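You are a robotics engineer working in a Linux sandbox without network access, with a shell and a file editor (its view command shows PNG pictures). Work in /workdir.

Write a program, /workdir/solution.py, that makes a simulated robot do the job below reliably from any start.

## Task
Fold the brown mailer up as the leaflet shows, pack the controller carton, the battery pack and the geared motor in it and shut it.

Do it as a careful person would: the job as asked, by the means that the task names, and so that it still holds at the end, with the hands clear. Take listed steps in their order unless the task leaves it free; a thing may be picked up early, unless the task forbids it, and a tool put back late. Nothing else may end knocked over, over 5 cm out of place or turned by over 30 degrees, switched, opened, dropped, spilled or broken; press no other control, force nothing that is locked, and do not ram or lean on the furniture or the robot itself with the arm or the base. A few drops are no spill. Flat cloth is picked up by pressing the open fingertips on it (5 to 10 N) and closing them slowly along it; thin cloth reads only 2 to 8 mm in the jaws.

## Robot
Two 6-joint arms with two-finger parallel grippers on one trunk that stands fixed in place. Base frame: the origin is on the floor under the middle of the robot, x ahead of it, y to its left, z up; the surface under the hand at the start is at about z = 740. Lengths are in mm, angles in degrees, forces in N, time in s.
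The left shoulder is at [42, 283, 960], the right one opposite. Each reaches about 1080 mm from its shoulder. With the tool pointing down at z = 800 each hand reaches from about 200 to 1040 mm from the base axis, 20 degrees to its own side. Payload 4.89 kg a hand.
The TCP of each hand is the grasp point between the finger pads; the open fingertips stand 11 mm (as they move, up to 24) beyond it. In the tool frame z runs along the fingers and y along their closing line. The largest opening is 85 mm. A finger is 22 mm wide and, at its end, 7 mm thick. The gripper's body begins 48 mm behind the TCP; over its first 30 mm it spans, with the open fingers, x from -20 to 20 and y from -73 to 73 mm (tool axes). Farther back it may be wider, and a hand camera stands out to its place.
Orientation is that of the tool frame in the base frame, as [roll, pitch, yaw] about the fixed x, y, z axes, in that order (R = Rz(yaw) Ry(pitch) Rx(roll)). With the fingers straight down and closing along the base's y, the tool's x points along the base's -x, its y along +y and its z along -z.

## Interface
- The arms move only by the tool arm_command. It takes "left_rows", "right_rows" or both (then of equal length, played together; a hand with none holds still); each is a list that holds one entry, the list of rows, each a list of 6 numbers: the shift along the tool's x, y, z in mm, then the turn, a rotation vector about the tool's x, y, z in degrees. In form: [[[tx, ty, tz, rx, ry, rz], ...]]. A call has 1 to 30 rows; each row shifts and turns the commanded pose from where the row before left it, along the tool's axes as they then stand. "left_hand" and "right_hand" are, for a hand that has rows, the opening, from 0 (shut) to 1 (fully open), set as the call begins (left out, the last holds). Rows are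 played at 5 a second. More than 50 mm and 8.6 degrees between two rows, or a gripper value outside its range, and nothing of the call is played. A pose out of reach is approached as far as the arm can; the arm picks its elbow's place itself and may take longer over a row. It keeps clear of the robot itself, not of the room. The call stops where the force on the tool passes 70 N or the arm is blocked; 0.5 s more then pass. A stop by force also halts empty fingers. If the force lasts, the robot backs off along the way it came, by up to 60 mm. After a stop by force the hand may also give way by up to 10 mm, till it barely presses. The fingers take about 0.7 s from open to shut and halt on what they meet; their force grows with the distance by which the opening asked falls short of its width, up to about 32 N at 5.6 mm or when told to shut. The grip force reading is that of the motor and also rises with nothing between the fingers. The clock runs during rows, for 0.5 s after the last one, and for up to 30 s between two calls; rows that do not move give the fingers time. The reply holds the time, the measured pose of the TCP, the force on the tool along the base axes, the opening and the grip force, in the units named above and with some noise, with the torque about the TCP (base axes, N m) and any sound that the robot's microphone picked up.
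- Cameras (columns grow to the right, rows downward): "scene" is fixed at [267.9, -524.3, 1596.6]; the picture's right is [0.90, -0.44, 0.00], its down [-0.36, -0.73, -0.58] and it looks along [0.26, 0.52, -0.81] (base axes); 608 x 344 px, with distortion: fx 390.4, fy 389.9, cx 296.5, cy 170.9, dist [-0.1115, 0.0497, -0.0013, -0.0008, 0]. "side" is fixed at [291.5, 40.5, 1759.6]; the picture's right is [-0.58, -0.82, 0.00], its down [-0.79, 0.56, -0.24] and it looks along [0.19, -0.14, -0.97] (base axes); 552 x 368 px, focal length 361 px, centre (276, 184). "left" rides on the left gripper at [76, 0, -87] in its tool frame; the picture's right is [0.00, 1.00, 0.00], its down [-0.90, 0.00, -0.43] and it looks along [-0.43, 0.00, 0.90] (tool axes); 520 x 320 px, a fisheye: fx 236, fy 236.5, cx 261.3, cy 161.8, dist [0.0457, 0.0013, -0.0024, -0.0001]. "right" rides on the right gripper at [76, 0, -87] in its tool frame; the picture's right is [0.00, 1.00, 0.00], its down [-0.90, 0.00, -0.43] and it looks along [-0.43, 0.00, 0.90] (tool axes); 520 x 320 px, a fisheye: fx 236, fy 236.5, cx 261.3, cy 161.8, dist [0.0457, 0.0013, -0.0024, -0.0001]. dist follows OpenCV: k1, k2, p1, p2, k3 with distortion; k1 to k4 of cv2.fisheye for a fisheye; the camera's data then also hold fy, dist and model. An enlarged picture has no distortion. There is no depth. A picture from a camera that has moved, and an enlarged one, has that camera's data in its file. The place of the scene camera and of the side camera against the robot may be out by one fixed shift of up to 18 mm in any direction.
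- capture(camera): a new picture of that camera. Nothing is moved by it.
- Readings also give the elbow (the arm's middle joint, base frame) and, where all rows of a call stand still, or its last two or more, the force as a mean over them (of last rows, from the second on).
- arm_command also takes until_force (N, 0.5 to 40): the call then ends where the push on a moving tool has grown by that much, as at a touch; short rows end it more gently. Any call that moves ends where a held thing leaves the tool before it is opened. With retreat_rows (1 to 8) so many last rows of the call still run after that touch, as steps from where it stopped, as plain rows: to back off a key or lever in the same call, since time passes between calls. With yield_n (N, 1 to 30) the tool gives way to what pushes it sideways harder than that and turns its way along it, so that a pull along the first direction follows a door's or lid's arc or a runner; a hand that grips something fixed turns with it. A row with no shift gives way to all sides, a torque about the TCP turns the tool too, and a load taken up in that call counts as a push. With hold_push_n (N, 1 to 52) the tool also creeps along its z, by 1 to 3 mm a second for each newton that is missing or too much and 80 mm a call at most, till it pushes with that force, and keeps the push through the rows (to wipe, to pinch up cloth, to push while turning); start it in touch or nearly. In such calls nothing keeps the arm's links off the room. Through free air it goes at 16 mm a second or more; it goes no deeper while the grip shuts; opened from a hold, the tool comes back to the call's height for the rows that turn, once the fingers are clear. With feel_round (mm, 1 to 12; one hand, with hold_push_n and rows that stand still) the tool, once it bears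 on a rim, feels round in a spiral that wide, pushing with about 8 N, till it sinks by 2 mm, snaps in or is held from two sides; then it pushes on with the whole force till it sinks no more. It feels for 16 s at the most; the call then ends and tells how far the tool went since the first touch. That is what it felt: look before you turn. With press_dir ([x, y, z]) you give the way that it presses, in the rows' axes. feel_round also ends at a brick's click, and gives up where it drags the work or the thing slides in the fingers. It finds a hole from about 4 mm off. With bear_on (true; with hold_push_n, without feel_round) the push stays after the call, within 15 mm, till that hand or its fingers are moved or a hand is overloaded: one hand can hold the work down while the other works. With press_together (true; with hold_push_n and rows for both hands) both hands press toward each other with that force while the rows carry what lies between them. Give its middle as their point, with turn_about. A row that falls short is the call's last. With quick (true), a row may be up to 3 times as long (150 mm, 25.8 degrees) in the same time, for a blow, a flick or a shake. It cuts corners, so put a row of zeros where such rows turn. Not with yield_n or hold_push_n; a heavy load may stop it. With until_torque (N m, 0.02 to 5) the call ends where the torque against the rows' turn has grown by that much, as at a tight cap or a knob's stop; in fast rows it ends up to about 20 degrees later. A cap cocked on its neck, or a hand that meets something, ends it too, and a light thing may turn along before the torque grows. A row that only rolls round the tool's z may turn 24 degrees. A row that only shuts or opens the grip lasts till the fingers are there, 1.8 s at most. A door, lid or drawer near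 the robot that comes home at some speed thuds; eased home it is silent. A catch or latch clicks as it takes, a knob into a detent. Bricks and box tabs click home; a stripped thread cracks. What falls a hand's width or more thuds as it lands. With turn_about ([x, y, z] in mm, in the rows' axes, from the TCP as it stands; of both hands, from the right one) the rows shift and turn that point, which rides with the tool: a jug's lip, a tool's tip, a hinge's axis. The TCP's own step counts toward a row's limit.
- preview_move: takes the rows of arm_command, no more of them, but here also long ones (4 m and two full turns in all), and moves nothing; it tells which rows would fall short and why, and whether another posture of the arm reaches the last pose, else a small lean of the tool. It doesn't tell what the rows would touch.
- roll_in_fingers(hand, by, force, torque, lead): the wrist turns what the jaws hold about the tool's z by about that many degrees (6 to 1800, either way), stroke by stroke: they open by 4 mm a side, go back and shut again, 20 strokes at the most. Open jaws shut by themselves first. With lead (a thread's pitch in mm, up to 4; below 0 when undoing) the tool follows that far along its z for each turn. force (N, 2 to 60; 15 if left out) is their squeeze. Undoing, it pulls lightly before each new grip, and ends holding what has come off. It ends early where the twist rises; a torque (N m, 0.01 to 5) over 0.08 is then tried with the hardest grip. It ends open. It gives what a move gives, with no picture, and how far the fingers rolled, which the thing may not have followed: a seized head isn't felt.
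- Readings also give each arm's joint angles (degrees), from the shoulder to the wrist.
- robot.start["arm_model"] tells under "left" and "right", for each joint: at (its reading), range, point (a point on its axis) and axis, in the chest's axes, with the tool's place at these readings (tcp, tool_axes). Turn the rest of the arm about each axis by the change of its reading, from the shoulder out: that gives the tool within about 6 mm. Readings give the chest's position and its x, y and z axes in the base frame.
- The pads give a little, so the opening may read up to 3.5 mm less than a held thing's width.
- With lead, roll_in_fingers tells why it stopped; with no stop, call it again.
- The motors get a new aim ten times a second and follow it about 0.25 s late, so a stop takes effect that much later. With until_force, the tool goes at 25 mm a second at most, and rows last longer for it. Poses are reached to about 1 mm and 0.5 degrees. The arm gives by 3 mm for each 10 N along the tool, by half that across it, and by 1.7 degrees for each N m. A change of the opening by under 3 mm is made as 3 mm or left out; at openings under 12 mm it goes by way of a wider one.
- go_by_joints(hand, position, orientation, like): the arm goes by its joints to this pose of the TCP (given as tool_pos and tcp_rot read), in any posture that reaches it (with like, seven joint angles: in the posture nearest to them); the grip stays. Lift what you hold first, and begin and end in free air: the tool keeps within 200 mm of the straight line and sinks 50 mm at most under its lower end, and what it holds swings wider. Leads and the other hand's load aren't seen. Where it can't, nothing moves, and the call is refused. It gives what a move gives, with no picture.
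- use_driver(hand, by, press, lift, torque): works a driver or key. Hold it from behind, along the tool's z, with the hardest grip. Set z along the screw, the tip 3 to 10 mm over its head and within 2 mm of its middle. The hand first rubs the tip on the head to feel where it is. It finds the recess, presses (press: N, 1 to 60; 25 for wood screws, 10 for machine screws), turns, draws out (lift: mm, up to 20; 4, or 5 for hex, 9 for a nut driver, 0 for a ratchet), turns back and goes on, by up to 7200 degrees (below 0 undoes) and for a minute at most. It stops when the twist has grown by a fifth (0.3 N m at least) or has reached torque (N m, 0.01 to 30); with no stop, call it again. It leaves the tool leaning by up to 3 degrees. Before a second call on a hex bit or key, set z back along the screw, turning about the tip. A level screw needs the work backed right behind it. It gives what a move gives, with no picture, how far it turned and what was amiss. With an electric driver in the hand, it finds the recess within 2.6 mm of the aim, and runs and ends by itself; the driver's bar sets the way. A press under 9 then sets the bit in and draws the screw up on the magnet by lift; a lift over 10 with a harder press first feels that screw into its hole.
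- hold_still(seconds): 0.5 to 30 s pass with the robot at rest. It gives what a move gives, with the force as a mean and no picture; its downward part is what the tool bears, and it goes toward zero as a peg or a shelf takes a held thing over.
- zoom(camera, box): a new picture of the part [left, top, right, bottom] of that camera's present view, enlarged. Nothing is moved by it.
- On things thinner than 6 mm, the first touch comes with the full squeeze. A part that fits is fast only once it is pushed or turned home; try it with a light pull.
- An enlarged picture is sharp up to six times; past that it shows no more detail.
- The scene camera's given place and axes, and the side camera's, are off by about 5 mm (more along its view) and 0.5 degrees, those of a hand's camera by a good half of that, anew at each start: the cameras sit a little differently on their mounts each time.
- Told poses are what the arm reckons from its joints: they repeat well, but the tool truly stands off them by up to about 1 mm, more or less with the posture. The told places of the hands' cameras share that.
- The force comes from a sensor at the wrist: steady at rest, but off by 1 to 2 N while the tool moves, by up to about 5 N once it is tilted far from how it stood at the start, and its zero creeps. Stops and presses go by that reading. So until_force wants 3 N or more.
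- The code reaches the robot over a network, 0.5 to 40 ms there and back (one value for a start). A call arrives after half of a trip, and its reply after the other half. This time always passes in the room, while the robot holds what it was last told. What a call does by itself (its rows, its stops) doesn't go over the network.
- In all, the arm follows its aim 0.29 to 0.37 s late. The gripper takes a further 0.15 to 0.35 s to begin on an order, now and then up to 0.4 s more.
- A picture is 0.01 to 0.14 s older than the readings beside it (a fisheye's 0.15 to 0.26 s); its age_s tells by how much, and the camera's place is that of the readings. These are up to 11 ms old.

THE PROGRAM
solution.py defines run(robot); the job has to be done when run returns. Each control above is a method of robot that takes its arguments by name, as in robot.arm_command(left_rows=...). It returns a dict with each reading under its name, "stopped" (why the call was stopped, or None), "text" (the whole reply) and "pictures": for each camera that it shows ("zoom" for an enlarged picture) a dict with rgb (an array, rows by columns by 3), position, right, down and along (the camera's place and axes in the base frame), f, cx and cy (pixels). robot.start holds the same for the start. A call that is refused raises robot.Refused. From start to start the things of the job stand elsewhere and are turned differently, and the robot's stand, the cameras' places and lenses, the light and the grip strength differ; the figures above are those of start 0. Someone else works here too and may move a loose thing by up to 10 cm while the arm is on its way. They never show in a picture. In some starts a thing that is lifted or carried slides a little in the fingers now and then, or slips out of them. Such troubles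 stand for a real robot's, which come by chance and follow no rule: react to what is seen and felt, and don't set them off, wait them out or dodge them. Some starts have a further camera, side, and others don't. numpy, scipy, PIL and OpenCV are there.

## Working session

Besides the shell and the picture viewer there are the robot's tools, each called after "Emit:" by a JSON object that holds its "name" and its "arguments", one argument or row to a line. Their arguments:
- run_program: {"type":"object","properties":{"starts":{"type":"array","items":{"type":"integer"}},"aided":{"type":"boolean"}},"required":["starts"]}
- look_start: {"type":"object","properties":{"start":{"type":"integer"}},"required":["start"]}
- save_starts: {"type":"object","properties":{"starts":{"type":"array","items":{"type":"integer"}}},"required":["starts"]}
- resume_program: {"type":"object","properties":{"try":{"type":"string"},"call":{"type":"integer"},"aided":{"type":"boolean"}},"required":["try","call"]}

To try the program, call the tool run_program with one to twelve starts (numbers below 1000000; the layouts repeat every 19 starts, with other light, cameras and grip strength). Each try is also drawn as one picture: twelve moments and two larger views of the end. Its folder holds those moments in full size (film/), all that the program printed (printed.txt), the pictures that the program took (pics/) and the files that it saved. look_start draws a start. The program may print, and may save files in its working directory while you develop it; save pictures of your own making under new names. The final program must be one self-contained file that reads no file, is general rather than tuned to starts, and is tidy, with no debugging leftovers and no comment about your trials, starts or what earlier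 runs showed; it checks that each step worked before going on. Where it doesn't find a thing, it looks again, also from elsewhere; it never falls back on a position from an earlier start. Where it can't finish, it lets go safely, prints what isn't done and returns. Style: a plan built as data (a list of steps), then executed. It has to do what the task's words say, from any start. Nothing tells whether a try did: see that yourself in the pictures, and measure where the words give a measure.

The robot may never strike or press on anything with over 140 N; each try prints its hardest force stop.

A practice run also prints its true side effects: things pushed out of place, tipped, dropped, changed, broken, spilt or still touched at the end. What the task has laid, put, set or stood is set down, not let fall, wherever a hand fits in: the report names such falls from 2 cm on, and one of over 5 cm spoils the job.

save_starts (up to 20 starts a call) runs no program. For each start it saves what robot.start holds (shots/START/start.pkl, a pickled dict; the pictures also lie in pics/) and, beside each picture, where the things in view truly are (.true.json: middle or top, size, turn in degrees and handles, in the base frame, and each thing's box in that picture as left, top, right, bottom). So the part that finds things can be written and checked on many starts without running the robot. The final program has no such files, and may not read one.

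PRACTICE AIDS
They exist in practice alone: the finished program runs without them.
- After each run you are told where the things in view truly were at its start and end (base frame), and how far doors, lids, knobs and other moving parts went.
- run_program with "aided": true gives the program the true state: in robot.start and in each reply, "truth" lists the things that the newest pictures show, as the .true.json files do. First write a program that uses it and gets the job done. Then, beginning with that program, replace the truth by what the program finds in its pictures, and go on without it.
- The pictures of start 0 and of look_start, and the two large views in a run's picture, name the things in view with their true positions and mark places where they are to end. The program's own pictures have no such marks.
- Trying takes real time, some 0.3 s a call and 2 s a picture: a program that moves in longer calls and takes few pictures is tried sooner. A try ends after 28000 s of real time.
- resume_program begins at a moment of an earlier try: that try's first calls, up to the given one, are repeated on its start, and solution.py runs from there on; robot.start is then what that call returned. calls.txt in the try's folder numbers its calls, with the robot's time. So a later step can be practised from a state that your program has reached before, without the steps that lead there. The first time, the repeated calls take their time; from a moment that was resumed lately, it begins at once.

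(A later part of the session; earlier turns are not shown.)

Emit:
{"name": "run_program", "arguments": {
  "starts": [23,20,21,24],
  "aided": true
}}

```text
start 23: the program ran to its end; ended at 716 s after 417 calls; force stops 0; side effects: none; picture: runs/063_start23/film.png
truly, at the start (base frame, mm): brown mailer middle [507.0, -258.0, 741.0], turned -47.0 degrees; controller carton middle [551.0, -496.0, 749.0], turned 153.0 degrees; brown mailer inside top [510.0, -255.0, 743.0], turned -47.0 degrees; battery pack middle [558.0, 174.0, 749.0], turned 162.0 degrees; geared motor middle [470.0, 61.0, 749.0], turned 29.0 degrees; brown mailer right front ear middle [520.0, -404.0, 741.0], turned to -0.0 degrees (shut 90.0, open 0.0); brown mailer right wall top middle [617.0, -376.0, 741.0], turned to 0.0 degrees (shut 90.0, open 0.0); brown mailer right inner wall middle [641.0, -402.0, 741.0], turned to 0.0 degrees (shut 90.0, open 0.0); brown mailer right outer wall middle [592.0, -350.0, 741.0], turned to -0.0 degrees (shut 90.0, open 0.0); brown mailer front wall middle [440.0, -319.0, 741.0], turned to 0.0 degrees (shut 90.0, open 0.0); brown mailer left lid wing middle [568.0, -56.0, 741.0], turned to 0.0 degrees (shut 90.0, open 0.0); brown mailer left back ear middle [494.0, -111.0, 741.0], turned to 0.0 degrees (shut 90.0, open 0.0); brown mailer tuck flap middle [703.0, -76.0, 741.0], turned to -0.0 degrees (shut 90.0, open 0.0); brown mailer lid middle [640.0, -134.0, 741.0], turned to -0.0 degrees (shut 90.0, open 0.0); brown mailer right back ear middle [652.0, -282.0, 741.0], turned to 0.0 degrees (shut 90.0, open 0.0); brown mailer left front ear middle [362.0, -233.0, 741.0], turned to -0.0 degrees (shut 90.0, open 0.0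)
truly, at the end (base frame, mm): brown mailer middle [471.0, -97.0, 741.0], turned -91.0 degrees; controller carton middle [470.0, -145.0, 752.0], turned 178.0 degrees; brown mailer inside top [475.0, -97.0, 743.0], turned -91.0 degrees; battery pack middle [474.0, -43.0, 752.0], turned -180.0 degrees; geared motor middle [472.0, -90.0, 752.0], turned -1.0 degrees; brown mailer left wall top middle [472.0, -6.0, 806.0], turned to 92.3 degrees (shut 90.0, open 0.0); brown mailer right wall top middle [469.0, -187.0, 806.0], turned to 93.0 degrees (shut 90.0, open 0.0); brown mailer left lid wing middle [472.0, -14.0, 780.0], turned to 89.1 degrees (shut 90.0, open 0.0); brown mailer right lid wing middle [470.0, -179.0, 780.0], turned to 89.1 degrees (shut 90.0, open 0.0); brown mailer left outer wall middle [472.0, -3.0, 774.0], turned to 89.6 degrees (shut 90.0, open 0.0); brown mailer right outer wall middle [469.0, -190.0, 774.0], turned to 89.6 degrees (shut 90.0, open 0.0); brown mailer left inner wall middle [472.0, -10.0, 774.0], turned to 87.0 degrees (shut 90.0, open 0.0); brown mailer left front ear middle [439.0, -6.0, 773.0], turned to 89.5 degrees (shut 90.0, open 0.0); brown mailer right inner wall middle [469.0, -183.0, 774.0], turned to 86.4 degrees (shut 90.0, open 0.0); brown mailer left back ear middle [504.0, -7.0, 772.0], turned to 89.5 degrees (shut 90.0, open 0.0); brown mailer right front ear middle [436.0, -186.0, 773.0], turned to 89.5 degrees (shut 90.0, open 0.0)
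truly, parts that move: brown mailer right front ear turns from 90 (shut) to 0 (open) degrees: -0 at the start, -2.3 to 147.9 on the way, 89.5 at the end; brown mailer right wall top turns from 90 (shut) to 0 (open) degrees: 0 at the start, -0.1 to 99.6 on the way, 93 at the end; brown mailer right inner wall turns from 90 (shut) to 0 (open) degrees: 0 at the start, 0 to 108.8 on the way, 86.4 at the end; brown mailer right outer wall turns from 90 (shut) to 0 (open) degrees: -0 at the start, -0.2 to 90.4 on the way, 89.6 at the end; brown mailer front wall turns from 90 (shut) to 0 (open) degrees: 0 at the start, 0 to 135.6 on the way, 89.2 at the end; brown mailer left lid wing turns from 90 (shut) to 0 (open) degrees: 0 at the start, -0.1 to 152.6 on the way, 89.1 at the end; brown mailer left back ear turns from 90 (shut) to 0 (open) degrees: 0 at the start, -1.3 to 149.9 on the way, 89.5 at the end; brown mailer tuck flap turns from 90 (shut) to 0 (open) degrees: -0 at the start, -32.4 to 110.7 on the way, 88.5 at the end
pack the geared motor: stopped in row 4 (left hand): the held thing left the tool; the commanded pose is now the measured one
The mailer is packed and shut.

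start 20: the program ran to its end; ended at 538 s after 308 calls; force stops 0; side effects: none; picture: runs/063_start20/film.png
truly, at the start (base frame, mm): brown mailer middle [333.0, 34.0, 741.0], turned -70.0 degrees; controller carton middle [425.0, -404.0, 749.0], turned 143.0 degrees; brown mailer inside top [337.0, 35.0, 743.0], turned -70.0 degrees; battery pack middle [593.0, 305.0, 749.0], turned -45.0 degrees; geared motor middle [298.0, 370.0, 749.0], turned -154.0 degrees; brown mailer right lid wing middle [541.0, -3.0, 741.0], turned to 0.0 degrees (shut 90.0, open 0.0); brown mailer right back ear middle [458.0, -44.0, 741.0], turned to 0.0 degrees (shut 90.0, open 0.0); brown mailer left lid wing middle [468.0, 196.0, 741.0], turned to 0.0 degrees (shut 90.0, open 0.0); brown mailer right inner wall middle [401.0, -151.0, 741.0], turned to 0.0 degrees (shut 90.0, open 0.0); leaflet middle [780.0, 31.0, 873.0], turned -92.0 degrees; brown mailer right wall top middle [389.0, -118.0, 741.0], turned to 0.0 degrees (shut 90.0, open 0.0); brown mailer right outer wall middle [377.0, -84.0, 741.0], turned to -0.0 degrees (shut 90.0, open 0.0); brown mailer tuck flap middle [585.0, 126.0, 741.0], turned to -0.0 degrees (shut 90.0, open 0.0); brown mailer left back ear middle [378.0, 174.0, 741.0], turned to 0.0 degrees (shut 90.0, open 0.0); brown mailer lid middle [504.0, 96.0, 741.0], turned to -0.0 degrees (shut 90.0, open 0.0); brown mailer back wall middle [419.0, 66.0, 741.0], turned to -0.0 degrees (shut 90.0, open 0.0)
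truly, at the end (base frame, mm): brown mailer middle [451.0, 27.0, 741.0], turned -90.0 degrees; controller carton middle [453.0, -20.0, 752.0], turned 179.0 degrees; brown mailer inside top [455.0, 27.0, 743.0], turned -90.0 degrees; battery pack middle [461.0, 81.0, 752.0], turned 1.0 degrees; geared motor middle [298.0, 370.0, 749.0], turned -154.0 degrees; brown mailer right lid wing middle [539.0, -80.0, 857.0], turned to -0.8 degrees (shut 90.0, open 0.0); brown mailer left lid wing middle [540.0, 133.0, 857.0], turned to 0.0 degrees (shut 90.0, open 0.0); brown mailer tuck flap middle [581.0, 26.0, 932.0], turned to 0.5 degrees (shut 90.0, open 0.0); brown mailer right wall top middle [451.0, -63.0, 806.0], turned to 93.1 degrees (shut 90.0, open 0.0); brown mailer left wall top middle [452.0, 117.0, 806.0], turned to 92.6 degrees (shut 90.0, open 0.0); brown mailer lid middle [539.0, 26.0, 857.0], turned to -28.1 degrees (shut 90.0, open 0.0); brown mailer right outer wall middle [451.0, -67.0, 774.0], turned to 89.6 degrees (shut 90.0, open 0.0); brown mailer left outer wall middle [452.0, 121.0, 774.0], turned to 89.6 degrees (shut 90.0, open 0.0); brown mailer right inner wall middle [451.0, -59.0, 774.0], turned to 86.2 degrees (shut 90.0, open 0.0); brown mailer left inner wall middle [452.0, 113.0, 774.0], turned to 86.7 degrees (shut 90.0, open 0.0); brown mailer right back ear middle [484.0, -63.0, 773.0], turned to 89.5 degrees (shut 90.0, open 0.0)
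truly, parts that move: brown mailer right lid wing turns from 90 (shut) to 0 (open) degrees: 0 at the start, -0.9 to 0.1 on the way, -0.8 at the end; brown mailer right back ear turns from 90 (shut) to 0 (open) degrees: 0 at the start, -0.7 to 147.4 on the way, 89.5 at the end; brown mailer left lid wing turns from 90 (shut) to 0 (open) degrees: 0 at the start, 0 to 0.1 on the way, 0 at the end; brown mailer right inner wall turns from 90 (shut) to 0 (open) degrees: 0 at the start, 0 to 109.1 on the way, 86.2 at the end; brown mailer right wall top turns from 90 (shut) to 0 (open) degrees: 0 at the start, -0.1 to 99.6 on the way, 93.1 at the end; brown mailer right outer wall turns from 90 (shut) to 0 (open) degrees: -0 at the start, -0.1 to 90.4 on the way, 89.6 at the end; brown mailer tuck flap turns from 90 (shut) to 0 (open) degrees: -0 at the start, -33.1 to 89.2 on the way, 0.5 at the end; brown mailer left back ear turns from 90 (shut) to 0 (open) degrees: 0 at the start, -0.6 to 147.6 on the way, 89.5 at the end
pack the geared motor: a pose is out of reach
pack the geared motor: a pose is out of reach
pack the geared motor: a pose is out of reach
pack the geared motor: a pose is out of reach
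Stopped: four attempts have failed. Not done: pack the geared motor, fold the left wing in, fold the right wing in, fold the tuck flap, shut the lid.

start 21: the program ran to its end; ended at 672 s after 400 calls; force stops 0; side effects: none; picture: runs/063_start21/film.png
truly, at the start (base frame, mm): brown mailer middle [572.0, -88.0, 741.0], turned -75.0 degrees; controller carton middle [687.0, -424.0, 749.0], turned -174.0 degrees; brown mailer inside top [576.0, -87.0, 743.0], turned -75.0 degrees; battery pack middle [575.0, 381.0, 749.0], turned 36.0 degrees; geared motor middle [817.0, 127.0, 749.0], turned 99.0 degrees; brown mailer right front ear middle [516.0, -224.0, 741.0], turned to -0.0 degrees (shut 90.0, open 0.0); brown mailer right outer wall middle [605.0, -210.0, 741.0], turned to -0.0 degrees (shut 90.0, open 0.0); brown mailer right wall top middle [615.0, -244.0, 741.0], turned to 0.0 degrees (shut 90.0, open 0.0); brown mailer right inner wall middle [624.0, -278.0, 741.0], turned to 0.0 degrees (shut 90.0, open 0.0); brown mailer left inner wall middle [519.0, 102.0, 741.0], turned to 0.0 degrees (shut 90.0, open 0.0); brown mailer left back ear middle [628.0, 48.0, 741.0], turned to 0.0 degrees (shut 90.0, open 0.0); brown mailer left lid wing middle [719.0, 62.0, 741.0], turned to 0.0 degrees (shut 90.0, open 0.0); brown mailer left wall top middle [529.0, 68.0, 741.0], turned to 0.0 degrees (shut 90.0, open 0.0); brown mailer front wall middle [484.0, -113.0, 741.0], turned to 0.0 degrees (shut 90.0, open 0.0); brown mailer right back ear middle [690.0, -176.0, 741.0], turned to 0.0 degrees (shut 90.0, open 0.0); brown mailer left outer wall middle [538.0, 33.0, 741.0], turned to -0.0 degrees (shut 90.0, open 0.0)
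truly, at the end (base frame, mm): brown mailer middle [531.0, -71.0, 741.0], turned -89.0 degrees; controller carton middle [532.0, -118.0, 752.0], turned -180.0 degrees; brown mailer inside top [535.0, -70.0, 743.0], turned -89.0 degrees; battery pack middle [538.0, -15.0, 752.0], turned 2.0 degrees; geared motor middle [536.0, -62.0, 752.0], turned -178.0 degrees; brown mailer right wall top middle [533.0, -161.0, 806.0], turned to 93.8 degrees (shut 90.0, open 0.0); brown mailer left wall top middle [530.0, 20.0, 806.0], turned to 90.9 degrees (shut 90.0, open 0.0); brown mailer right lid wing middle [533.0, -153.0, 780.0], turned to 89.1 degrees (shut 90.0, open 0.0); brown mailer left lid wing middle [530.0, 12.0, 780.0], turned to 89.1 degrees (shut 90.0, open 0.0); brown mailer right outer wall middle [533.0, -164.0, 774.0], turned to 89.6 degrees (shut 90.0, open 0.0); brown mailer left outer wall middle [529.0, 23.0, 774.0], turned to 89.6 degrees (shut 90.0, open 0.0); brown mailer right inner wall middle [532.0, -157.0, 774.0], turned to 85.6 degrees (shut 90.0, open 0.0); brown mailer left inner wall middle [530.0, 16.0, 774.0], turned to 88.5 degrees (shut 90.0, open 0.0); brown mailer right back ear middle [565.0, -160.0, 772.0], turned to 89.5 degrees (shut 90.0, open 0.0); brown mailer left back ear middle [562.0, 20.0, 772.0], turned to 89.5 degrees (shut 90.0, open 0.0); brown mailer left front ear middle [496.0, 19.0, 773.0], turned to 89.5 degrees (shut 90.0, open 0.0)
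truly, parts that move: brown mailer right front ear turns from 90 (shut) to 0 (open) degrees: -0 at the start, -6.7 to 151.1 on the way, 89.5 at the end; brown mailer right outer wall turns from 90 (shut) to 0 (open) degrees: -0 at the start, -0.1 to 90.4 on the way, 89.6 at the end; brown mailer right wall top turns from 90 (shut) to 0 (open) degrees: 0 at the start, 0 to 99.3 on the way, 93.8 at the end; brown mailer right inner wall turns from 90 (shut) to 0 (open) degrees: 0 at the start, 0 to 107.6 on the way, 85.6 at the end; brown mailer left inner wall turns from 90 (shut) to 0 (open) degrees: 0 at the start, 0 to 110.1 on the way, 88.5 at the end; brown mailer left back ear turns from 90 (shut) to 0 (open) degrees: 0 at the start, -1.4 to 146.2 on the way, 89.5 at the end; brown mailer left lid wing turns from 90 (shut) to 0 (open) degrees: 0 at the start, 0 to 150.1 on the way, 89.1 at the end; brown mailer left wall top turns from 90 (shut) to 0 (open) degrees: 0 at the start, -0.1 to 98.5 on the way, 90.9 at the end
pack the controller carton: the controller carton is not in the jaws
The mailer is packed and shut.

start 24: the program ran to its end; ended at 729 s after 437 calls; force stops 1, the hardest at 70 N; side effects: none; picture: runs/063_start24/film.png
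truly, at the start (base frame, mm): brown mailer middle [405.0, 19.0, 741.0], turned -122.0 degrees; controller carton middle [357.0, -307.0, 749.0], turned 88.0 degrees; brown mailer inside top [408.0, 16.0, 743.0], turned -122.0 degrees; battery pack middle [468.0, 294.0, 749.0], turned -126.0 degrees; geared motor middle [611.0, 153.0, 749.0], turned -133.0 degrees; brown mailer left inner wall middle [511.0, 185.0, 741.0], turned to 0.0 degrees (shut 90.0, open 0.0); leaflet middle [798.0, 27.0, 873.0], turned -90.0 degrees; brown mailer right lid wing middle [501.0, -169.0, 741.0], turned to 0.0 degrees (shut 90.0, open 0.0); brown mailer left wall top middle [492.0, 155.0, 741.0], turned to 0.0 degrees (shut 90.0, open 0.0); brown mailer lid middle [558.0, -79.0, 741.0], turned to -0.0 degrees (shut 90.0, open 0.0); brown mailer tuck flap middle [631.0, -125.0, 741.0], turned to -0.0 degrees (shut 90.0, open 0.0); brown mailer right back ear middle [419.0, -128.0, 741.0], turned to 0.0 degrees (shut 90.0, open 0.0); brown mailer left back ear middle [544.0, 68.0, 741.0], turned to 0.0 degrees (shut 90.0, open 0.0); brown mailer left outer wall middle [473.0, 125.0, 741.0], turned to -0.0 degrees (shut 90.0, open 0.0); brown mailer back wall middle [482.0, -31.0, 741.0], turned to -0.0 degrees (shut 90.0, open 0.0); brown mailer left lid wing middle [616.0, 10.0, 741.0], turned to 0.0 degrees (shut 90.0, open 0.0)
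truly, at the end (base frame, mm): brown mailer middle [446.0, 13.0, 741.0], turned -92.0 degrees; controller carton middle [450.0, -35.0, 752.0], turned 176.0 degrees; brown mailer inside top [450.0, 13.0, 743.0], turned -92.0 degrees; battery pack middle [452.0, 66.0, 752.0], turned 179.0 degrees; geared motor middle [448.0, 20.0, 752.0], turned 178.0 degrees; brown mailer left wall top middle [450.0, 103.0, 807.0], turned to 87.2 degrees (shut 90.0, open 0.0); brown mailer right wall top middle [443.0, -77.0, 806.0], turned to 93.3 degrees (shut 90.0, open 0.0); brown mailer left lid wing middle [450.0, 95.0, 780.0], turned to 89.1 degrees (shut 90.0, open 0.0); brown mailer right lid wing middle [444.0, -70.0, 780.0], turned to 89.1 degrees (shut 90.0, open 0.0); brown mailer left outer wall middle [450.0, 106.0, 774.0], turned to 89.6 degrees (shut 90.0, open 0.0); brown mailer right outer wall middle [442.0, -81.0, 774.0], turned to 89.6 degrees (shut 90.0, open 0.0); brown mailer left inner wall middle [450.0, 99.0, 775.0], turned to 92.2 degrees (shut 90.0, open 0.0); brown mailer right inner wall middle [443.0, -74.0, 774.0], turned to 86.1 degrees (shut 90.0, open 0.0); brown mailer left front ear middle [417.0, 104.0, 773.0], turned to 89.5 degrees (shut 90.0, open 0.0); brown mailer right back ear middle [475.0, -79.0, 772.0], turned to 89.5 degrees (shut 90.0, open 0.0); brown mailer right front ear middle [409.0, -76.0, 773.0], turned to 89.5 degrees (shut 90.0, open 0.0)
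truly, parts that move: brown mailer left inner wall turns from 90 (shut) to 0 (open) degrees: 0 at the start, 0 to 111.2 on the way, 92.2 at the end; brown mailer right lid wing turns from 90 (shut) to 0 (open) degrees: 0 at the start, 0 to 151.8 on the way, 89.1 at the end; brown mailer left wall top turns from 90 (shut) to 0 (open) degrees: 0 at the start, -0.1 to 91.8 on the way, 87.2 at the end; brown mailer lid turns from 90 (shut) to 0 (open) degrees: -0 at the start, -52 to 91.2 on the way, 91.2 at the end; brown mailer tuck flap turns from 90 (shut) to 0 (open) degrees: -0 at the start, -32.3 to 109.5 on the way, 88.4 at the end; brown mailer right back ear turns from 90 (shut) to 0 (open) degrees: 0 at the start, -1 to 149.4 on the way, 89.5 at the end; brown mailer left back ear turns from 90 (shut) to 0 (open) degrees: 0 at the start, -4.2 to 147.6 on the way, 89.5 at the end; brown mailer left outer wall turns from 90 (shut) to 0 (open) degrees: -0 at the start, -0.2 to 90.4 on the way, 89.6 at the end
fold the front wall up: stopped in row 2 (right hand): the force on the tool passed its limit at 70 N (the readings are from after the stop); the commanded pose is now the measured one
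fold the front wall up: the front wall stands at 4 degrees
pack the geared motor: stopped in row 4 (left hand): the held thing left the tool; the commanded pose is now the measured one
pack the geared motor: the geared motor was not below the hand
The mailer is packed and shut.
```

```bash
cd /workdir && ls && wc -l src/*.py && cat src/a_core.py
```

```text
__pycache__
dev
pics
runs
shots
solution.py
src
start0
  225 src/a_core.py
  228 src/b_eyes.py
  486 src/c_steps.py
  238 src/d_job.py
 1177 total
"""Fold the brown mailer, pack the carton, the battery pack and the motor into it, and shut it.

Poses are written in the mailer's frame: the origin is on the table under the middle of its floor,
X points to the lid and Z up. Each hand sees that frame with +Y on its own side, so that every
move is written once for both hands. Lengths are in mm, angles in degrees, forces in N.
"""
import math
import re
from collections import namedtuple
from contextlib import suppress

import cv2
import numpy as np
from scipy.spatial.transform import Rotation

TABLE = 740.0
X, Y, Z = np.eye(3)
TIP = 24.2                                  # shut fingertips beyond the TCP
MID = (0, 0, TIP)
CARD = 2.8


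class Trouble(Exception):
    """A step did not go as planned."""


def expect(condition, complaint):
    if not condition:
        raise Trouble(complaint)


# ---------------------------------------------------------------- geometry

def cs(angle):
    return math.cos(math.radians(angle)), math.sin(math.radians(angle))


def rot(axis, angle):
    return cv2.Rodrigues(np.asarray(axis, float) * math.radians(angle))[0]


def pose(p, R=np.eye(3)):
    T = np.eye(4)
    T[:3, :3], T[:3, 3] = R, p
    return T


def inv(T):
    return pose(-T[:3, :3].T @ T[:3, 3], T[:3, :3].T)


def apply(T, points):
    return np.asarray(points, float) @ T[:3, :3].T + T[:3, 3]


def hinge(p, axis, angle):
    R = rot(axis, angle)
    return pose(p - R @ p, R)


def on_table(x, y, yaw):
    return pose([x, y, TABLE], rot(Z, yaw))


def flat(T):
    """The x, y and yaw of a frame that lies on the table."""
    return np.array([T[0, 3], T[1, 3], math.degrees(math.atan2(T[1, 0], T[0, 0]))])


def raised(T, dz):
    return pose([0, 0, dz]) @ T


def row_between(A, B):
    D = inv(A) @ B
    return np.r_[D[:3, 3], Rotation.from_matrix(D[:3, :3]).as_rotvec(degrees=True)]


def heading(T):
    return math.degrees(math.atan2(-T[1, 0], -T[0, 0]))


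def subdivide(A, targets, mm, degrees=8):
    """Poses from A through the targets, no two of them more than one row apart."""
    path, targets = [], list(targets)
    while targets:
        if abs(heading(targets[0]) - heading(A)) > 150:
            # The wrist can't turn through its back.
            targets.insert(0, pose((A + targets[0])[:3, 3] / 2, tool((heading(A) + heading(targets[0])) / 2)))
        B = targets.pop(0)
        d = row_between(A, B)
        n = max(1, math.ceil(max(np.linalg.norm(d[:3]) / mm, np.linalg.norm(d[3:]) / degrees)))
        path += [A @ pose(d[:3] * k / n, rot(d[3:], k / n)) for k in range(1, n + 1)]
        A = B
    return path


def tool(yaw=0, lean_x=0, lean_y=0):
    """A tool that points down, turned by yaw, with its wrist leaning toward +X and +Y."""
    return rot(X, -lean_y) @ rot(Y, lean_x) @ rot(Z, yaw) @ np.diag([-1.0, 1, -1])


def tip_length(width):
    return math.sqrt(57.5 ** 2 - (width / 2 - 5.7) ** 2) - 33


def finger(which, width):
    """The inner tip edge of the finger on the tool's +y (1) or -y (-1) side, or their middle (0)."""
    return 0, which * width / 2, tip_length(width)


def tip(p, R, point=MID):
    """The TCP pose that brings a point of the tool to p."""
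    return pose(p - R @ point, R)


# ---------------------------------------------------------------- the arms

class Hand:
    """One hand, moved by poses in its own view of the mailer's frame."""

    def __init__(self, rig, name, side):
        self.rig, self.name, self.side = rig, name, side
        self.mirror = np.diag([1.0, side, 1, 1])
        self.aim = self.measured()

    def reading(self, key):
        return self.rig.reply[f"{self.name}_{key}"]

    def measured(self):
        turn = Rotation.from_euler("xyz", self.reading("tcp_rot"), degrees=True)
        return pose(self.reading("tool_pos"), turn.as_matrix())

    def world(self, T):
        return self.rig.frame @ self.mirror @ T @ self.mirror

    def local(self, T):
        return self.mirror @ inv(self.rig.frame) @ T @ self.mirror

    def beside(self, frame, T):
        """A pose that is written for another frame on the table, in the mailer's frame."""
        return self.local(frame) @ T

    @property
    def other(self):
        return self.rig.hands["left" if self.side < 0 else "right"]

    @property
    def pose(self):
        return self.local(self.measured())

    @property
    def force(self):
        return (self.rig.frame @ self.mirror)[:3, :3].T @ self.reading("force")

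    @property
    def width(self):
        return self.reading("gripper_width")

    def go(self, *targets, grip=None, **options):
        self.rig.move({self: targets}, {self: grip}, **options)

    def grip(self, width, rows=4):
        self.go(*[self.local(self.aim)] * rows, grip=width)

    def relax(self):
        """Stop pressing, without leaving the spot."""
        self.go(self.pose, mm=10)


class Rig:
    """Plays paths on the two arms and keeps track of the poses that they were told."""

    def __init__(self, robot):
        self.robot, self.reply = robot, robot.start
        self.frame = on_table(0, 0, 0)
        self.hands = {name: Hand(self, name, side) for name, side in (("left", 1), ("right", -1))}
        self.clicks = 0

    def wait(self, seconds):
        self.reply = self.robot.hold_still(seconds=seconds)

    def move(self, targets, grips, mm=40, carrying=False, **options):
        paths = {hand: subdivide(hand.aim, [hand.world(T) for T in poses], mm) for hand, poses in targets.items()}
        interruptions = 0
        while any(paths.values()):
            count = min(30, max(map(len, paths.values())))
            self.play({hand: (path + [(path or [hand.aim])[-1]] * count)[:count] for hand, path in paths.items()},
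                      grips, options)
            why = self.reply["stopped"] or ("out of reach" in self.reply["text"] and "a pose is out of reach")
            if why:
                touched = "as much as was asked" in why
                last = {hand: hand.aim for hand in self.hands.values()}
                for hand in self.hands.values() if self.reply["stopped"] and not touched else paths:
                    hand.aim = hand.measured()
                if touched:
                    return
                interruptions += 1
                expect("left the tool" in why and not carrying and interruptions < 6, why)
                # Card that only slid off a finger: go on from the row that was cut short.
                count = int(re.search(r"row (\d+)", why).group(1)) - 1
                paths = {hand: subdivide(hand.aim, paths.get(hand, [])[count:] or [last[hand]], mm) for hand in last}
            else:
                paths = {hand: path[count:] for hand, path in paths.items()}
        self.settle(targets)

    def play(self, paths, grips, options):
        order = dict(options)
        for hand, path in paths.items():
            order[f"{hand.name}_rows"] = [[row_between(A, B).tolist() for A, B in zip([hand.aim] + path, path)]]
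            if grips.get(hand) is not None:
                order[f"{hand.name}_hand"] = min(1.0, float(grips[hand]) / 85)
        self.reply = self.robot.arm_command(**order)
        self.clicks += self.reply["text"].count("click")
        for hand, path in paths.items():
            hand.aim = path[-1]

    def settle(self, hands):
        """An unloaded hand that stays off its aim was given a new aim by the robot: adopt it."""
        def astray(hand):
            return np.linalg.norm(hand.force) < 4.5 and np.linalg.norm((hand.measured() - hand.aim)[:3, 3]) > 4
        if any(map(astray, hands)):
            self.wait(0.5)
            for hand in filter(astray, hands):
                hand.aim = hand.measured()
```

```bash
cd /workdir && cat src/c_steps.py
```

```text
# ---------------------------------------------------------------- front and back wall

def too_near(hand, T, distance):
    """Whether a pose is closer than that to the arm's upright first axis."""
    return math.hypot(T[0, 3] - 60, T[1, 3] - hand.side * 420) < distance


def pinch(hand, what, thickness=CARD):
    hand.grip(0)
    expect(abs(hand.width - thickness) < 0.3 * thickness + 1.2, f"the {what} is not in the jaws")


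def front_grip(z, y=45, x=-59):
    return tip((x, y, z), tool(-90, 0, 12))


def take_front_wall(hand, y=45):
    hand.go(front_grip(170, y + 50, -66), front_grip(95, y + 18, -66), grip=44)
    hand.go(front_grip(30, y + 4, -64), front_grip(9, y), mm=20)
    pinch(hand, "front wall")


def leave_front_wall(hand, y=45):
    hand.go(front_grip(8, y), mm=5)
    hand.go(*[front_grip(8, y)] * 3, front_grip(95, y + 18, -63), grip=36)


def lift_flap(hand, crease, out, length, y):
    """Raise a flat flap by the friction of a fingertip on its edge. Returns the felt error in X."""
    edge = (11 * out, 0, TIP)

    def at(r, z):
        return tip((crease + out * r, y, z), tool(-4, -2 * out), edge)

    for _ in range(3):
        hand.go(at(length + 6, 70), grip=0)
        hand.go(at(length + 6, 6), mm=25)
        hand.go(at(length + 4, -1), mm=4)
        idle, r = hand.force[0], length - 2
        for _ in range(5):
            hand.go(at(r, -1), mm=2)
            push = out * (hand.force[0] - idle)
            if push > 11:
                break
            r -= min(3.5, (13 - push) / 2.5)
        error = out * (apply(hand.pose, edge)[0] - crease) - length
        arc = [(r - error + slack) * np.array(cs(angle)) for angle, slack in ((24, 1), (46, 0.5), (62, 0))]
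        hand.go(*[at(error + dx, dz - 1) for dx, dz in arc])
        lifted = out * (hand.force[0] - idle) > 2.2
        hand.go(at(32, length + 6), at(length + 4, length + 4))
        if lifted:
            break
    return out * error


def fold_front_wall(job, _):
    hand = job.hand_at_front()
    if too_near(hand.other, hand.other.world(pose([35, 200, 0])), 330):
        hand = hand.other
    holder, y = hand.other, -28

    def on_floor(z, dy=0):
        return tip((35, 30 + 9 * job.attempt + dy, z), tool(-90, 0, 35), (11, 0, TIP))

    holder.go(on_floor(170, 90), on_floor(60), grip=0)
    holder.go(on_floor(8), mm=20)
    holder.go(on_floor(-9), mm=4)
    expect(holder.force[2] > 10, "the floor is not under the finger")
    hand.go(tip((-130, 40, 170), tool(-4)))
    error = lift_flap(hand, -59, -1, 64.5, y) if job.folds["front wall"] < 18 else 0

    def at(x, z):
        return tip((x + error, y, z), tool(-4), (-11, 0, TIP))

    def arc(angle):
        return at(-59 - 45 * cs(angle)[0], 2.5 + 45 * cs(angle)[1])

    hand.go(at(-128, 70), at(-126, 8), at(-116, 12), at(-105, 26), at(-88, 38), at(-72, 43), at(-57, 45),
            *map(arc, (110, 125, 135, 141)))
    job.rig.wait(5)
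    hand.go(arc(115), at(-80, 48), at(-100, 90), at(-100, 150))
    holder.go(on_floor(3), on_floor(20), on_floor(170, 90))


def fold_back_wall(job, _):
    """Lift the far end of the blank by the tuck flap and swing it over the back wall's crease."""
    holder, y = job.hand_at_front(), 30
    hand = holder.other
    take_front_wall(holder, y)
    holder.go(front_grip(-1, y), mm=4)
    hand.go(tip((230, 40, 170), tool(-4)))
    if job.folds["tuck flap"] < 18:
        lift_flap(hand, 238.6, 1, 58, -y)

    def scoop(x, z):
        return tip((x, -y, z), tool(-90), finger(1, 64))

    def swing(wall, lid, lean=0):
        x, z = 65 * np.array(cs(wall)) + 114.6 * np.array(cs(wall + lid))
        return tip((59 + x, -y, 1.4 + z), tool(-90, -lean), (0, 0, TIP + 3.1))

    def on_flap(dy, z):
        return tip((-15, 146 + dy, z), tool(-90, 0, 35), (11, 0, tip_length(50)))

    hand.go(scoop(298, 70))
    hand.go(scoop(298, 40), scoop(298, 7), grip=64, mm=20)
    hand.go(scoop(289, 9), scoop(281, 18), scoop(270, 26), scoop(262, 22))
    hand.go(raised(swing(0, 0), 3), grip=30, mm=6)
    hand.go(swing(0, 0), grip=0)
    pinch(hand, "tuck flap")
    leave_front_wall(holder, y)
    holder.go(on_flap(20, 93), on_flap(5, 33), on_flap(0, 8), grip=50, mm=25)
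    holder.go(on_flap(0, -8), mm=4)
    hand.go(swing(0, 12), *[swing(wall, 25) for wall in range(0, 91, 10)])
    hand.go(*[swing(*at) for at in ((100, 25, 8), (110, 25, 16), (120, 22, 24), (128, 20, 30), (134, 18, 33), (139, 17, 35))])
    job.rig.wait(5)
    hand.go(*[swing(*at) for at in ((128, 18, 28), (118, 14, 20), (108, 10, 12), (98, 6, 5), (88, 3), (84, 0))])
    hand.grip(40)
    job.rig.move({hand: [raised(swing(84, 0), 110)], holder: [on_flap(0, 3), on_flap(30, 60)]}, {})


def slide_mailer(job, place):
    hand = job.hand_at_front()
    take_front_wall(hand)
    job.rig.frame = job.places[place]
    hand.go(front_grip(9), mm=20)
    leave_front_wall(hand)


# ---------------------------------------------------------------- ears and side walls

EAR_SWEEPS = (
    (tool(0, -12, 45), ((102, 141), (88, 139), (54, 134), (32, 120), (24, 97), (28.5, 78), (38, 60))),
    (tool(0, 10, 25), ((-92, 130), (-76, 130), (-52, 132), (-31, 122), (-19, 100), (-18.4, 80), (-27.7, 62))))


def fold_ears(job, hand):
    take_front_wall(hand.other)
    hand.other.go(front_grip(-1), mm=4)
    for lean, sweep in EAR_SWEEPS:
        path = [tip((x, y, 26), lean) for x, y in sweep]
        hand.go(pose([0, 60, 80]) @ path[0], pose([0, 25, 8]) @ path[0], path[0], grip=0)
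        hand.go(*path[1:], mm=16)
        job.rig.wait(4)
        hand.go(*path[-2:2:-1], pose([0, 30, 20]) @ path[3], pose([0, 70, 80]) @ path[3], mm=20)
    leave_front_wall(hand.other)


def upper(y, z, lean):
    """The open hand beside the mailer, placed by the tip of its inner, upper finger."""
    return tip((0, y, z), tool(0, -4, lean), finger(-1, 55))


def lower(y, z, lean=0, width=55):
    return tip((0, y, z), tool(0, -4, lean), finger(1, width))


RAISE_SIDE = [upper(*at) for at in ((173, 88, 40), (153, 100, 42), (131, 109, 44), (111, 112, 46), (92, 112, 48), (66, 102, 50))]


def get_under_side(job, hand, hold):
    """The other hand rolls the mailer, so that the side flap leaves the table and a finger fits under it."""
    def rolled(*angles):
        return [hinge(np.array([0, 94.0, 0]), X, -angle) @ hold for angle in angles]

    hand.go(upper(232, 130, 28), upper(232, 88, 28), grip=55)
    hand.other.go(*rolled(0, 7, 14, 20))
    hand.go(upper(215, 88, 30), upper(203, 100, 33), mm=10)
    job.rig.move({hand.other: rolled(15, 10, 5, 0),
                  hand: [upper(195, 103, 35), upper(189, 101, 37), upper(181, 95, 38), RAISE_SIDE[0]]}, {})
    hand.other.go(raised(hold, -9), mm=4)


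def crease_side(job, hand):
    take_front_wall(hand.other)
    get_under_side(job, hand, front_grip(9))
    hand.go(*RAISE_SIDE[1:5])
    job.rig.wait(2)
    hand.go(*RAISE_SIDE[3::-1], upper(200, 80, 36), upper(220, 150, 25))
    leave_front_wall(hand.other)


def wrap_side(job, hand):
    """Roll the raised flap over the ears, squeeze it double and draw its tabs down into the slots."""
    def squeeze(z):
        return lower(94.6, z, 0, 9.5)

    hand.go(*RAISE_SIDE[1:])
    expect(np.linalg.norm(hand.other.force[:2]) < 14 and hand.width < 60, "the side flap does not rise freely")
    hand.go(*[lower(95.4, 50, lean) for lean in (46, 40, 33, 26, 19, 12, 6, 0)])
    for width, z in ((44, 38), (32, 26), (26, 17)):
        hand.go(*[lower(95.2, z, 0, width)] * 2, grip=width)
    for _ in range(3):
        clicks = job.rig.clicks
        for _ in range(6):
            hand.go(*[squeeze(16)] * 6, grip=0)
            if hand.width < 11:
                break
        expect(6 < hand.width < 11, "the side wall does not close over the ears")
        top = hand.pose[2, 3]
        for z in (2, -2, -5, -8):
            hand.go(squeeze(z), mm=5)
            if job.rig.clicks > clicks or hand.pose[2, 3] < top - 4:
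                break
        hand.relax()
        hand.grip(30)
        hand.go(squeeze(92))
        if side_is_seated(hand):
            return
        hand.go(lower(103, 100, 0, 30), grip=30)
        hand.go(lower(103, 38, 0, 30), mm=20)
    raise Trouble("the side wall's tabs do not catch")


def side_is_seated(hand):
    """Press on the side wall: it stands 3 mm too high while its tabs rest on the floor."""
    def at(z):
        return tip((0, 88, z), tool(0, -4))

    hand.go(at(90), at(90), at(75), grip=0)
    hand.go(at(57), mm=3)
    height = apply(hand.pose, MID)[2]
    hand.go(at(70), at(100))
    return 64 < height < 68


def lean_lid_back(job, hand):
    def at(angle):
        return tip((46 + 100 * cs(angle)[1], -15, 66 + 100 * cs(angle)[0]), tool(0, -10, 30))

    hand.go(tip((-15, 90, 180), tool(-30, -10, 20)), at(-30), grip=0)
    hand.go(*map(at, (-15, 0, 15, 30, 42, 52)))
    job.rig.wait(2)
    hand.go(*map(at, (35, 15, -5, -25)))


def lock_first_side(job, hand):
    """The other hand holds front and back wall upright by their far ears while this side is wrapped."""
    holder = hand.other

    def ear_tips(z):
        return tip((0, 90.5, z), tool(0, -3), (0, 0, TIP - 15))

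    def on_ears(x, z, width):
        return tip((x, 90, z), tool(-90), finger(0, width))

    def on_floor(z, y=0):
        return tip((-18, y, z), tool(-44, 3, 27.5), (11, 7, TIP))

    holder.go(tip((-30, 130, 190), tool(-45, -7)), ear_tips(110), grip=30)
    hand.go(on_ears(-25, 180, 76), on_ears(-20, 140, 76), on_ears(0, 100, 76), on_ears(4, 74, 76), grip=76)
    hand.go(on_ears(4, 63, 76), mm=4)
    hand.go(*[on_ears(2, 60, 54)] * 2, grip=54)
    hand.go(*[on_ears(0, 53, 36)] * 2, grip=36)
    holder.go(ear_tips(35), mm=25)
    pinch(holder, "pair of ears", 1.5 * CARD)
    hand.go(on_ears(0, 75, 36), on_ears(-25, 140, 36))
    holder.go(ear_tips(19), mm=4)
    lean_lid_back(job, hand)

    # The walls now lean in. Pulling the ears up by a few millimetres opens them for the inner wall.
    hand.go(on_floor(110, 45), on_floor(40, 12), on_floor(10), mm=25)
    hand.go(on_floor(-21), mm=4)
    holder.relax()
    bottom = holder.pose[2, 3]
    for _ in range(12):
        missing = bottom + 6.3 - holder.pose[2, 3]
        if missing < 0.3:
            break
        holder.go(raised(holder.local(holder.aim), min(4, 1.2 * missing)), mm=4)
    holder.go(raised(holder.pose, -1), mm=4)
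    hand.go(on_floor(10), on_floor(40, 12), on_floor(110, 45), tip((-10, 200, 170), tool(0, -4, 25)), mm=25)

    hand.go(upper(240, 120, 36), upper(235, 66, 42), grip=55)
    hand.go(upper(196, 58, 42), upper(182, 72, 41), RAISE_SIDE[0], mm=15)
    wrap_side(job, hand)
    holder.grip(30)
    holder.go(ear_tips(125))


def lock_second_side(job, hand):
    holder = hand.other

    def on_wall(z):
        return tip((0, 90, z), tool(0, -4))

    holder.go(tip((-20, 130, 190), tool(-30, -4)), on_wall(100), on_wall(70), on_wall(32), grip=36)
    pinch(holder, "locked side wall", 9.5)
    get_under_side(job, hand, on_wall(32))
    wrap_side(job, hand)
    holder.relax()
    holder.grip(36)
    holder.go(on_wall(110))


# ---------------------------------------------------------------- the parts

def over(hand, frame, z, width):
    return hand.beside(frame, tip((0, 0, z), tool(), finger(0, width)))


def round_the_lid(p, z, width):
    """Waypoints from a point on the table to the side of the mailer, clear of its lid and wings."""
    y = math.copysign(max(240, abs(p[1])), p[1])
    return [tip((x, y, z), tool(), finger(0, width)) for x in (p[0], -10)] if p[0] > 20 and abs(p[1]) > 60 else []


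def pick(job, part):
    """Take a part across its short side, after a close look. Returns the hand that has it."""
    hand = job.hand_for(part)
    for _ in range(3):
        aimed = job.parts[part]
        hand.go(over(hand, aimed, 270, 85), over(hand, aimed, 135, 85), grip=85)
        found = job.see_part(part, hand)
        if np.linalg.norm((found - aimed)[:2, 3]) < 30:
            break
    hand.go(over(hand, found, 90, part.width), over(hand, found, 32, part.width), grip=min(85, part.width + 34))
    hand.go(over(hand, found, 5, part.width), mm=5, until_force=8)
    expect(hand.pose[2, 3] < tip_length(part.width) + 9, f"a finger has come down on the {part.name}")
    hand.grip(0, 5)
    expect(abs(hand.width - part.width) < 4.5, f"the {part.name} is not in the jaws")
    job.carried = hand, part
    carry(job, over(hand, found, 35, part.width))
    return hand


def carry(job, *path):
    hand, part = job.carried
    for target in path:
        hand.go(target, carrying=True)
        expect(hand.width > part.width - 6, f"the {part.name} has slipped out")


def set_down(job):
    hand, part = job.carried
    hand.go(raised(hand.pose, tip_length(part.width) + 2 - hand.pose[2, 3]), mm=3, until_force=5)
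    hand.grip(part.width + 9, 3)
    job.carried = None
    hand.go(raised(hand.pose, 30))


def make_room(job, _):
    """Lay aside the parts that the mailer would meet on its way to the workplace."""
    for part in PARTS:
        if job.in_the_way(job.parts[part]):
            spot = job.free_spot(part)
            hand = pick(job, part)
            carry(job, over(hand, spot, 35, part.width), over(hand, spot, 12, part.width))
            set_down(job)
            job.parts[part] = spot
            hand.go(over(hand, spot, 270, 85))
            job.stand_back()


def pack(job, part):
    """Set a part down near the middle, where the gripper has room, and push it over to its place."""
    hand = pick(job, part)
    start, y = hand.pose[:3, 3], hand.side * part.y

    def at(y, z, width=part.width):
        return tip((4, y, z), tool(), finger(0, width))

    if abs(start[1]) > 100:
        side = math.copysign(165, start[1])
        carry(job, *round_the_lid(start, 35, part.width), at(side, 35), at(side, 92))
    else:
        carry(job, raised(hand.pose, 57))
    carry(job, at(y, 92), at(y, 16))
    set_down(job)
    if part.push:
        away = math.copysign(1, y)
        behind = y - away * (part.width / 2 + 18)
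        hand.go(*[at(behind, 35, 0)] * 4, at(behind, 9, 0), grip=0)
        hand.go(at(away * part.push, 9, 0), mm=6)
        hand.go(at(away * (part.push - 8), 12, 0), at(behind, 60, 0))
    hand.go(at(y, 135, 85))
    hand.grip(85)
    job.see_part(part, hand)
    hand.go(at(y, 260, 85))
    expect(job.is_packed(part), f"the {part.name} is not in the mailer")


# ---------------------------------------------------------------- wings, tuck flap and lid

NOSE = np.array([(x, side * y, z) for x in (-11, 11) for side in (-1, 1) for y, z in ((7, 0), (12.5, -8))])


def on_lid(opening, along, y=0, inward=0):
    """A point of the lid, which stands open by that angle."""
    c, s = cs(opening)
    return np.array([60.3 - along * c - inward * s, y, 66.4 + along * s - inward * c])


def lid_grip(opening, along=104.6, bend=0):
    """The pose that pinches the lid's end or, farther along, the bent tuck flap."""
    beyond = max(0, along - 114.6)
    p = on_lid(opening, along - beyond + beyond * cs(bend)[0], 40, beyond * cs(bend)[1])
    return tip(p, tool(-90, opening - 90 - bend))


def take_lid(job, hand):
    opening = job.lid_opening
    hand.go(pose([0, 100, 0]) @ lid_grip(opening, 120), grip=80)
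    hand.go(lid_grip(opening, 120), lid_grip(opening), mm=25)
    pinch(hand, "lid")
    return opening


def fold_wing(job, hand):
    holder = hand.other

    def on_wing(angle, gap=0, higher=0):
        c, s = cs(angle)
        normal = on_lid(88, 0, s, -c) - on_lid(88, 0)
        R = tool(0, np.interp(angle, [0, 60, 150], [12, 5, -16]), 28)
        reach = gap + 1.4 - (NOSE @ R.T @ normal).min()
        return tip(on_lid(88, 76 + higher, 82 + 38 * c, 38 * s) + reach * normal, R)

    opening = take_lid(job, holder)
    holder.go(*map(lid_grip, np.linspace(opening, 88, 5)), lid_grip(88, 101))
    hand.go(tip((60, 240, 200), tool(0, 5, 28)), on_wing(0, 22, 70), on_wing(0, 22), grip=0)
    hand.go(*map(on_wing, (*range(0, 136, 15), 146, 155)))
    job.rig.wait(4)
    hand.go(*map(on_wing, (140, 120, 100, 85, 70)), on_wing(70, 50, 20), tip((0, 240, 200), tool(0, 0, 20)))
    holder.go(*map(lid_grip, np.linspace(88, 108, 4)))
    holder.go(*[lid_grip(108)] * 3, lid_grip(108, 135), pose([0, 100, 0]) @ lid_grip(108, 135), grip=60)


def on_rim(z, dy=0):
    return tip((-25, 88.5 + dy, z), tool(-90, 0, 20), (-11, 0, TIP))


def hold_rim(hand):
    hand.go(on_rim(150, 30), on_rim(78), grip=0)
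    hand.go(on_rim(60), mm=4)
    expect(hand.force[2] > 10, "the side wall is not under the finger")


def leave_rim(hand):
    hand.go(on_rim(75), on_rim(150, 30))


def fold_tuck_flap(job, hand):
    opening = take_lid(job, hand)
    hand.go(*map(lid_grip, np.linspace(opening, 103, 3)))
    hold_rim(hand.other)
    hand.go(*[lid_grip(103)] * 3, lid_grip(103, 134), grip=16)
    pinch(hand, "tuck flap")
    hand.go(*[lid_grip(103 + 30 * k, 134, 105 * k) for k in np.linspace(0, 1, 10)])
    hand.go(*[lid_grip(110 + 23 * k, 134, 52 + 53 * k) for k in np.linspace(1, 0, 5)])
    hand.go(*[lid_grip(110, 134, 52)] * 3, lid_grip(110, 200, 52), grip=30)
    leave_rim(hand.other)


def shut_lid(job, hand):
    """One finger pushes the lid down while the other steers the tuck flap in behind the front wall."""
    def heel(opening, from_end, lean, width, gap=0):
        return tip(on_lid(opening, 114.6 - from_end, 15, -1.4 - gap), tool(-90, lean), finger(1, width))

    def straddle(opening, bend, from_end, down_flap):
        c, s = cs(bend)
        back = on_lid(opening, 114.6 - from_end, 15, -1.4)
        front = on_lid(opening, 114.6 + down_flap * c + 1.4 * s, 15, down_flap * s - 1.4 * c)
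        width = np.linalg.norm(back - front)
        lean = math.degrees(math.atan2(front[2] - back[2], back[0] - front[0]))
        hand.go(*[tip((back + front) / 2, tool(-90, lean), finger(0, width))] * 2, grip=width)
        expect(np.linalg.norm(hand.force) < 15, "the lid jams")

    hold_rim(hand.other)
    start = max(job.lid_opening, 60)
    hand.go(raised(heel(start, 15, 12, 85, 20), 100), heel(start, 15, 20, 85, 20), grip=85)
    pushes = ((105, 20, 20), (95, 25, 20), (85, 25, 20), (76, 25, 20), (70, 25, 20), (65, 25, 20), (58, 26, 23), (52, 28, 26), (46, 30, 28))
    hand.go(*[heel(*push, 85) for push in pushes if push[0] < start])
    hand.go(*[heel(46, 30, 28, 64)] * 2, grip=64)
    for stage in ((46, 62, 36, 36), (46, 80, 40, 33), (45, 97, 40, 31), *[(opening, 112, 40, 30) for opening in (43, 34, 28, 23)]):
        straddle(*stage)
    hand.go(*[heel(22, 40, -12, 60)] * 2, grip=60)
    for opening, lean in ((14, -6), (7, 0)):
        hand.go(heel(opening, 36, lean, 60))
        expect(np.linalg.norm(hand.force) < 15, "the lid jams")
    hand.go(heel(-3, 36, 4, 60), mm=4)
    job.rig.wait(3)
    hand.go(raised(hand.pose, 80))
    leave_rim(hand.other)
```

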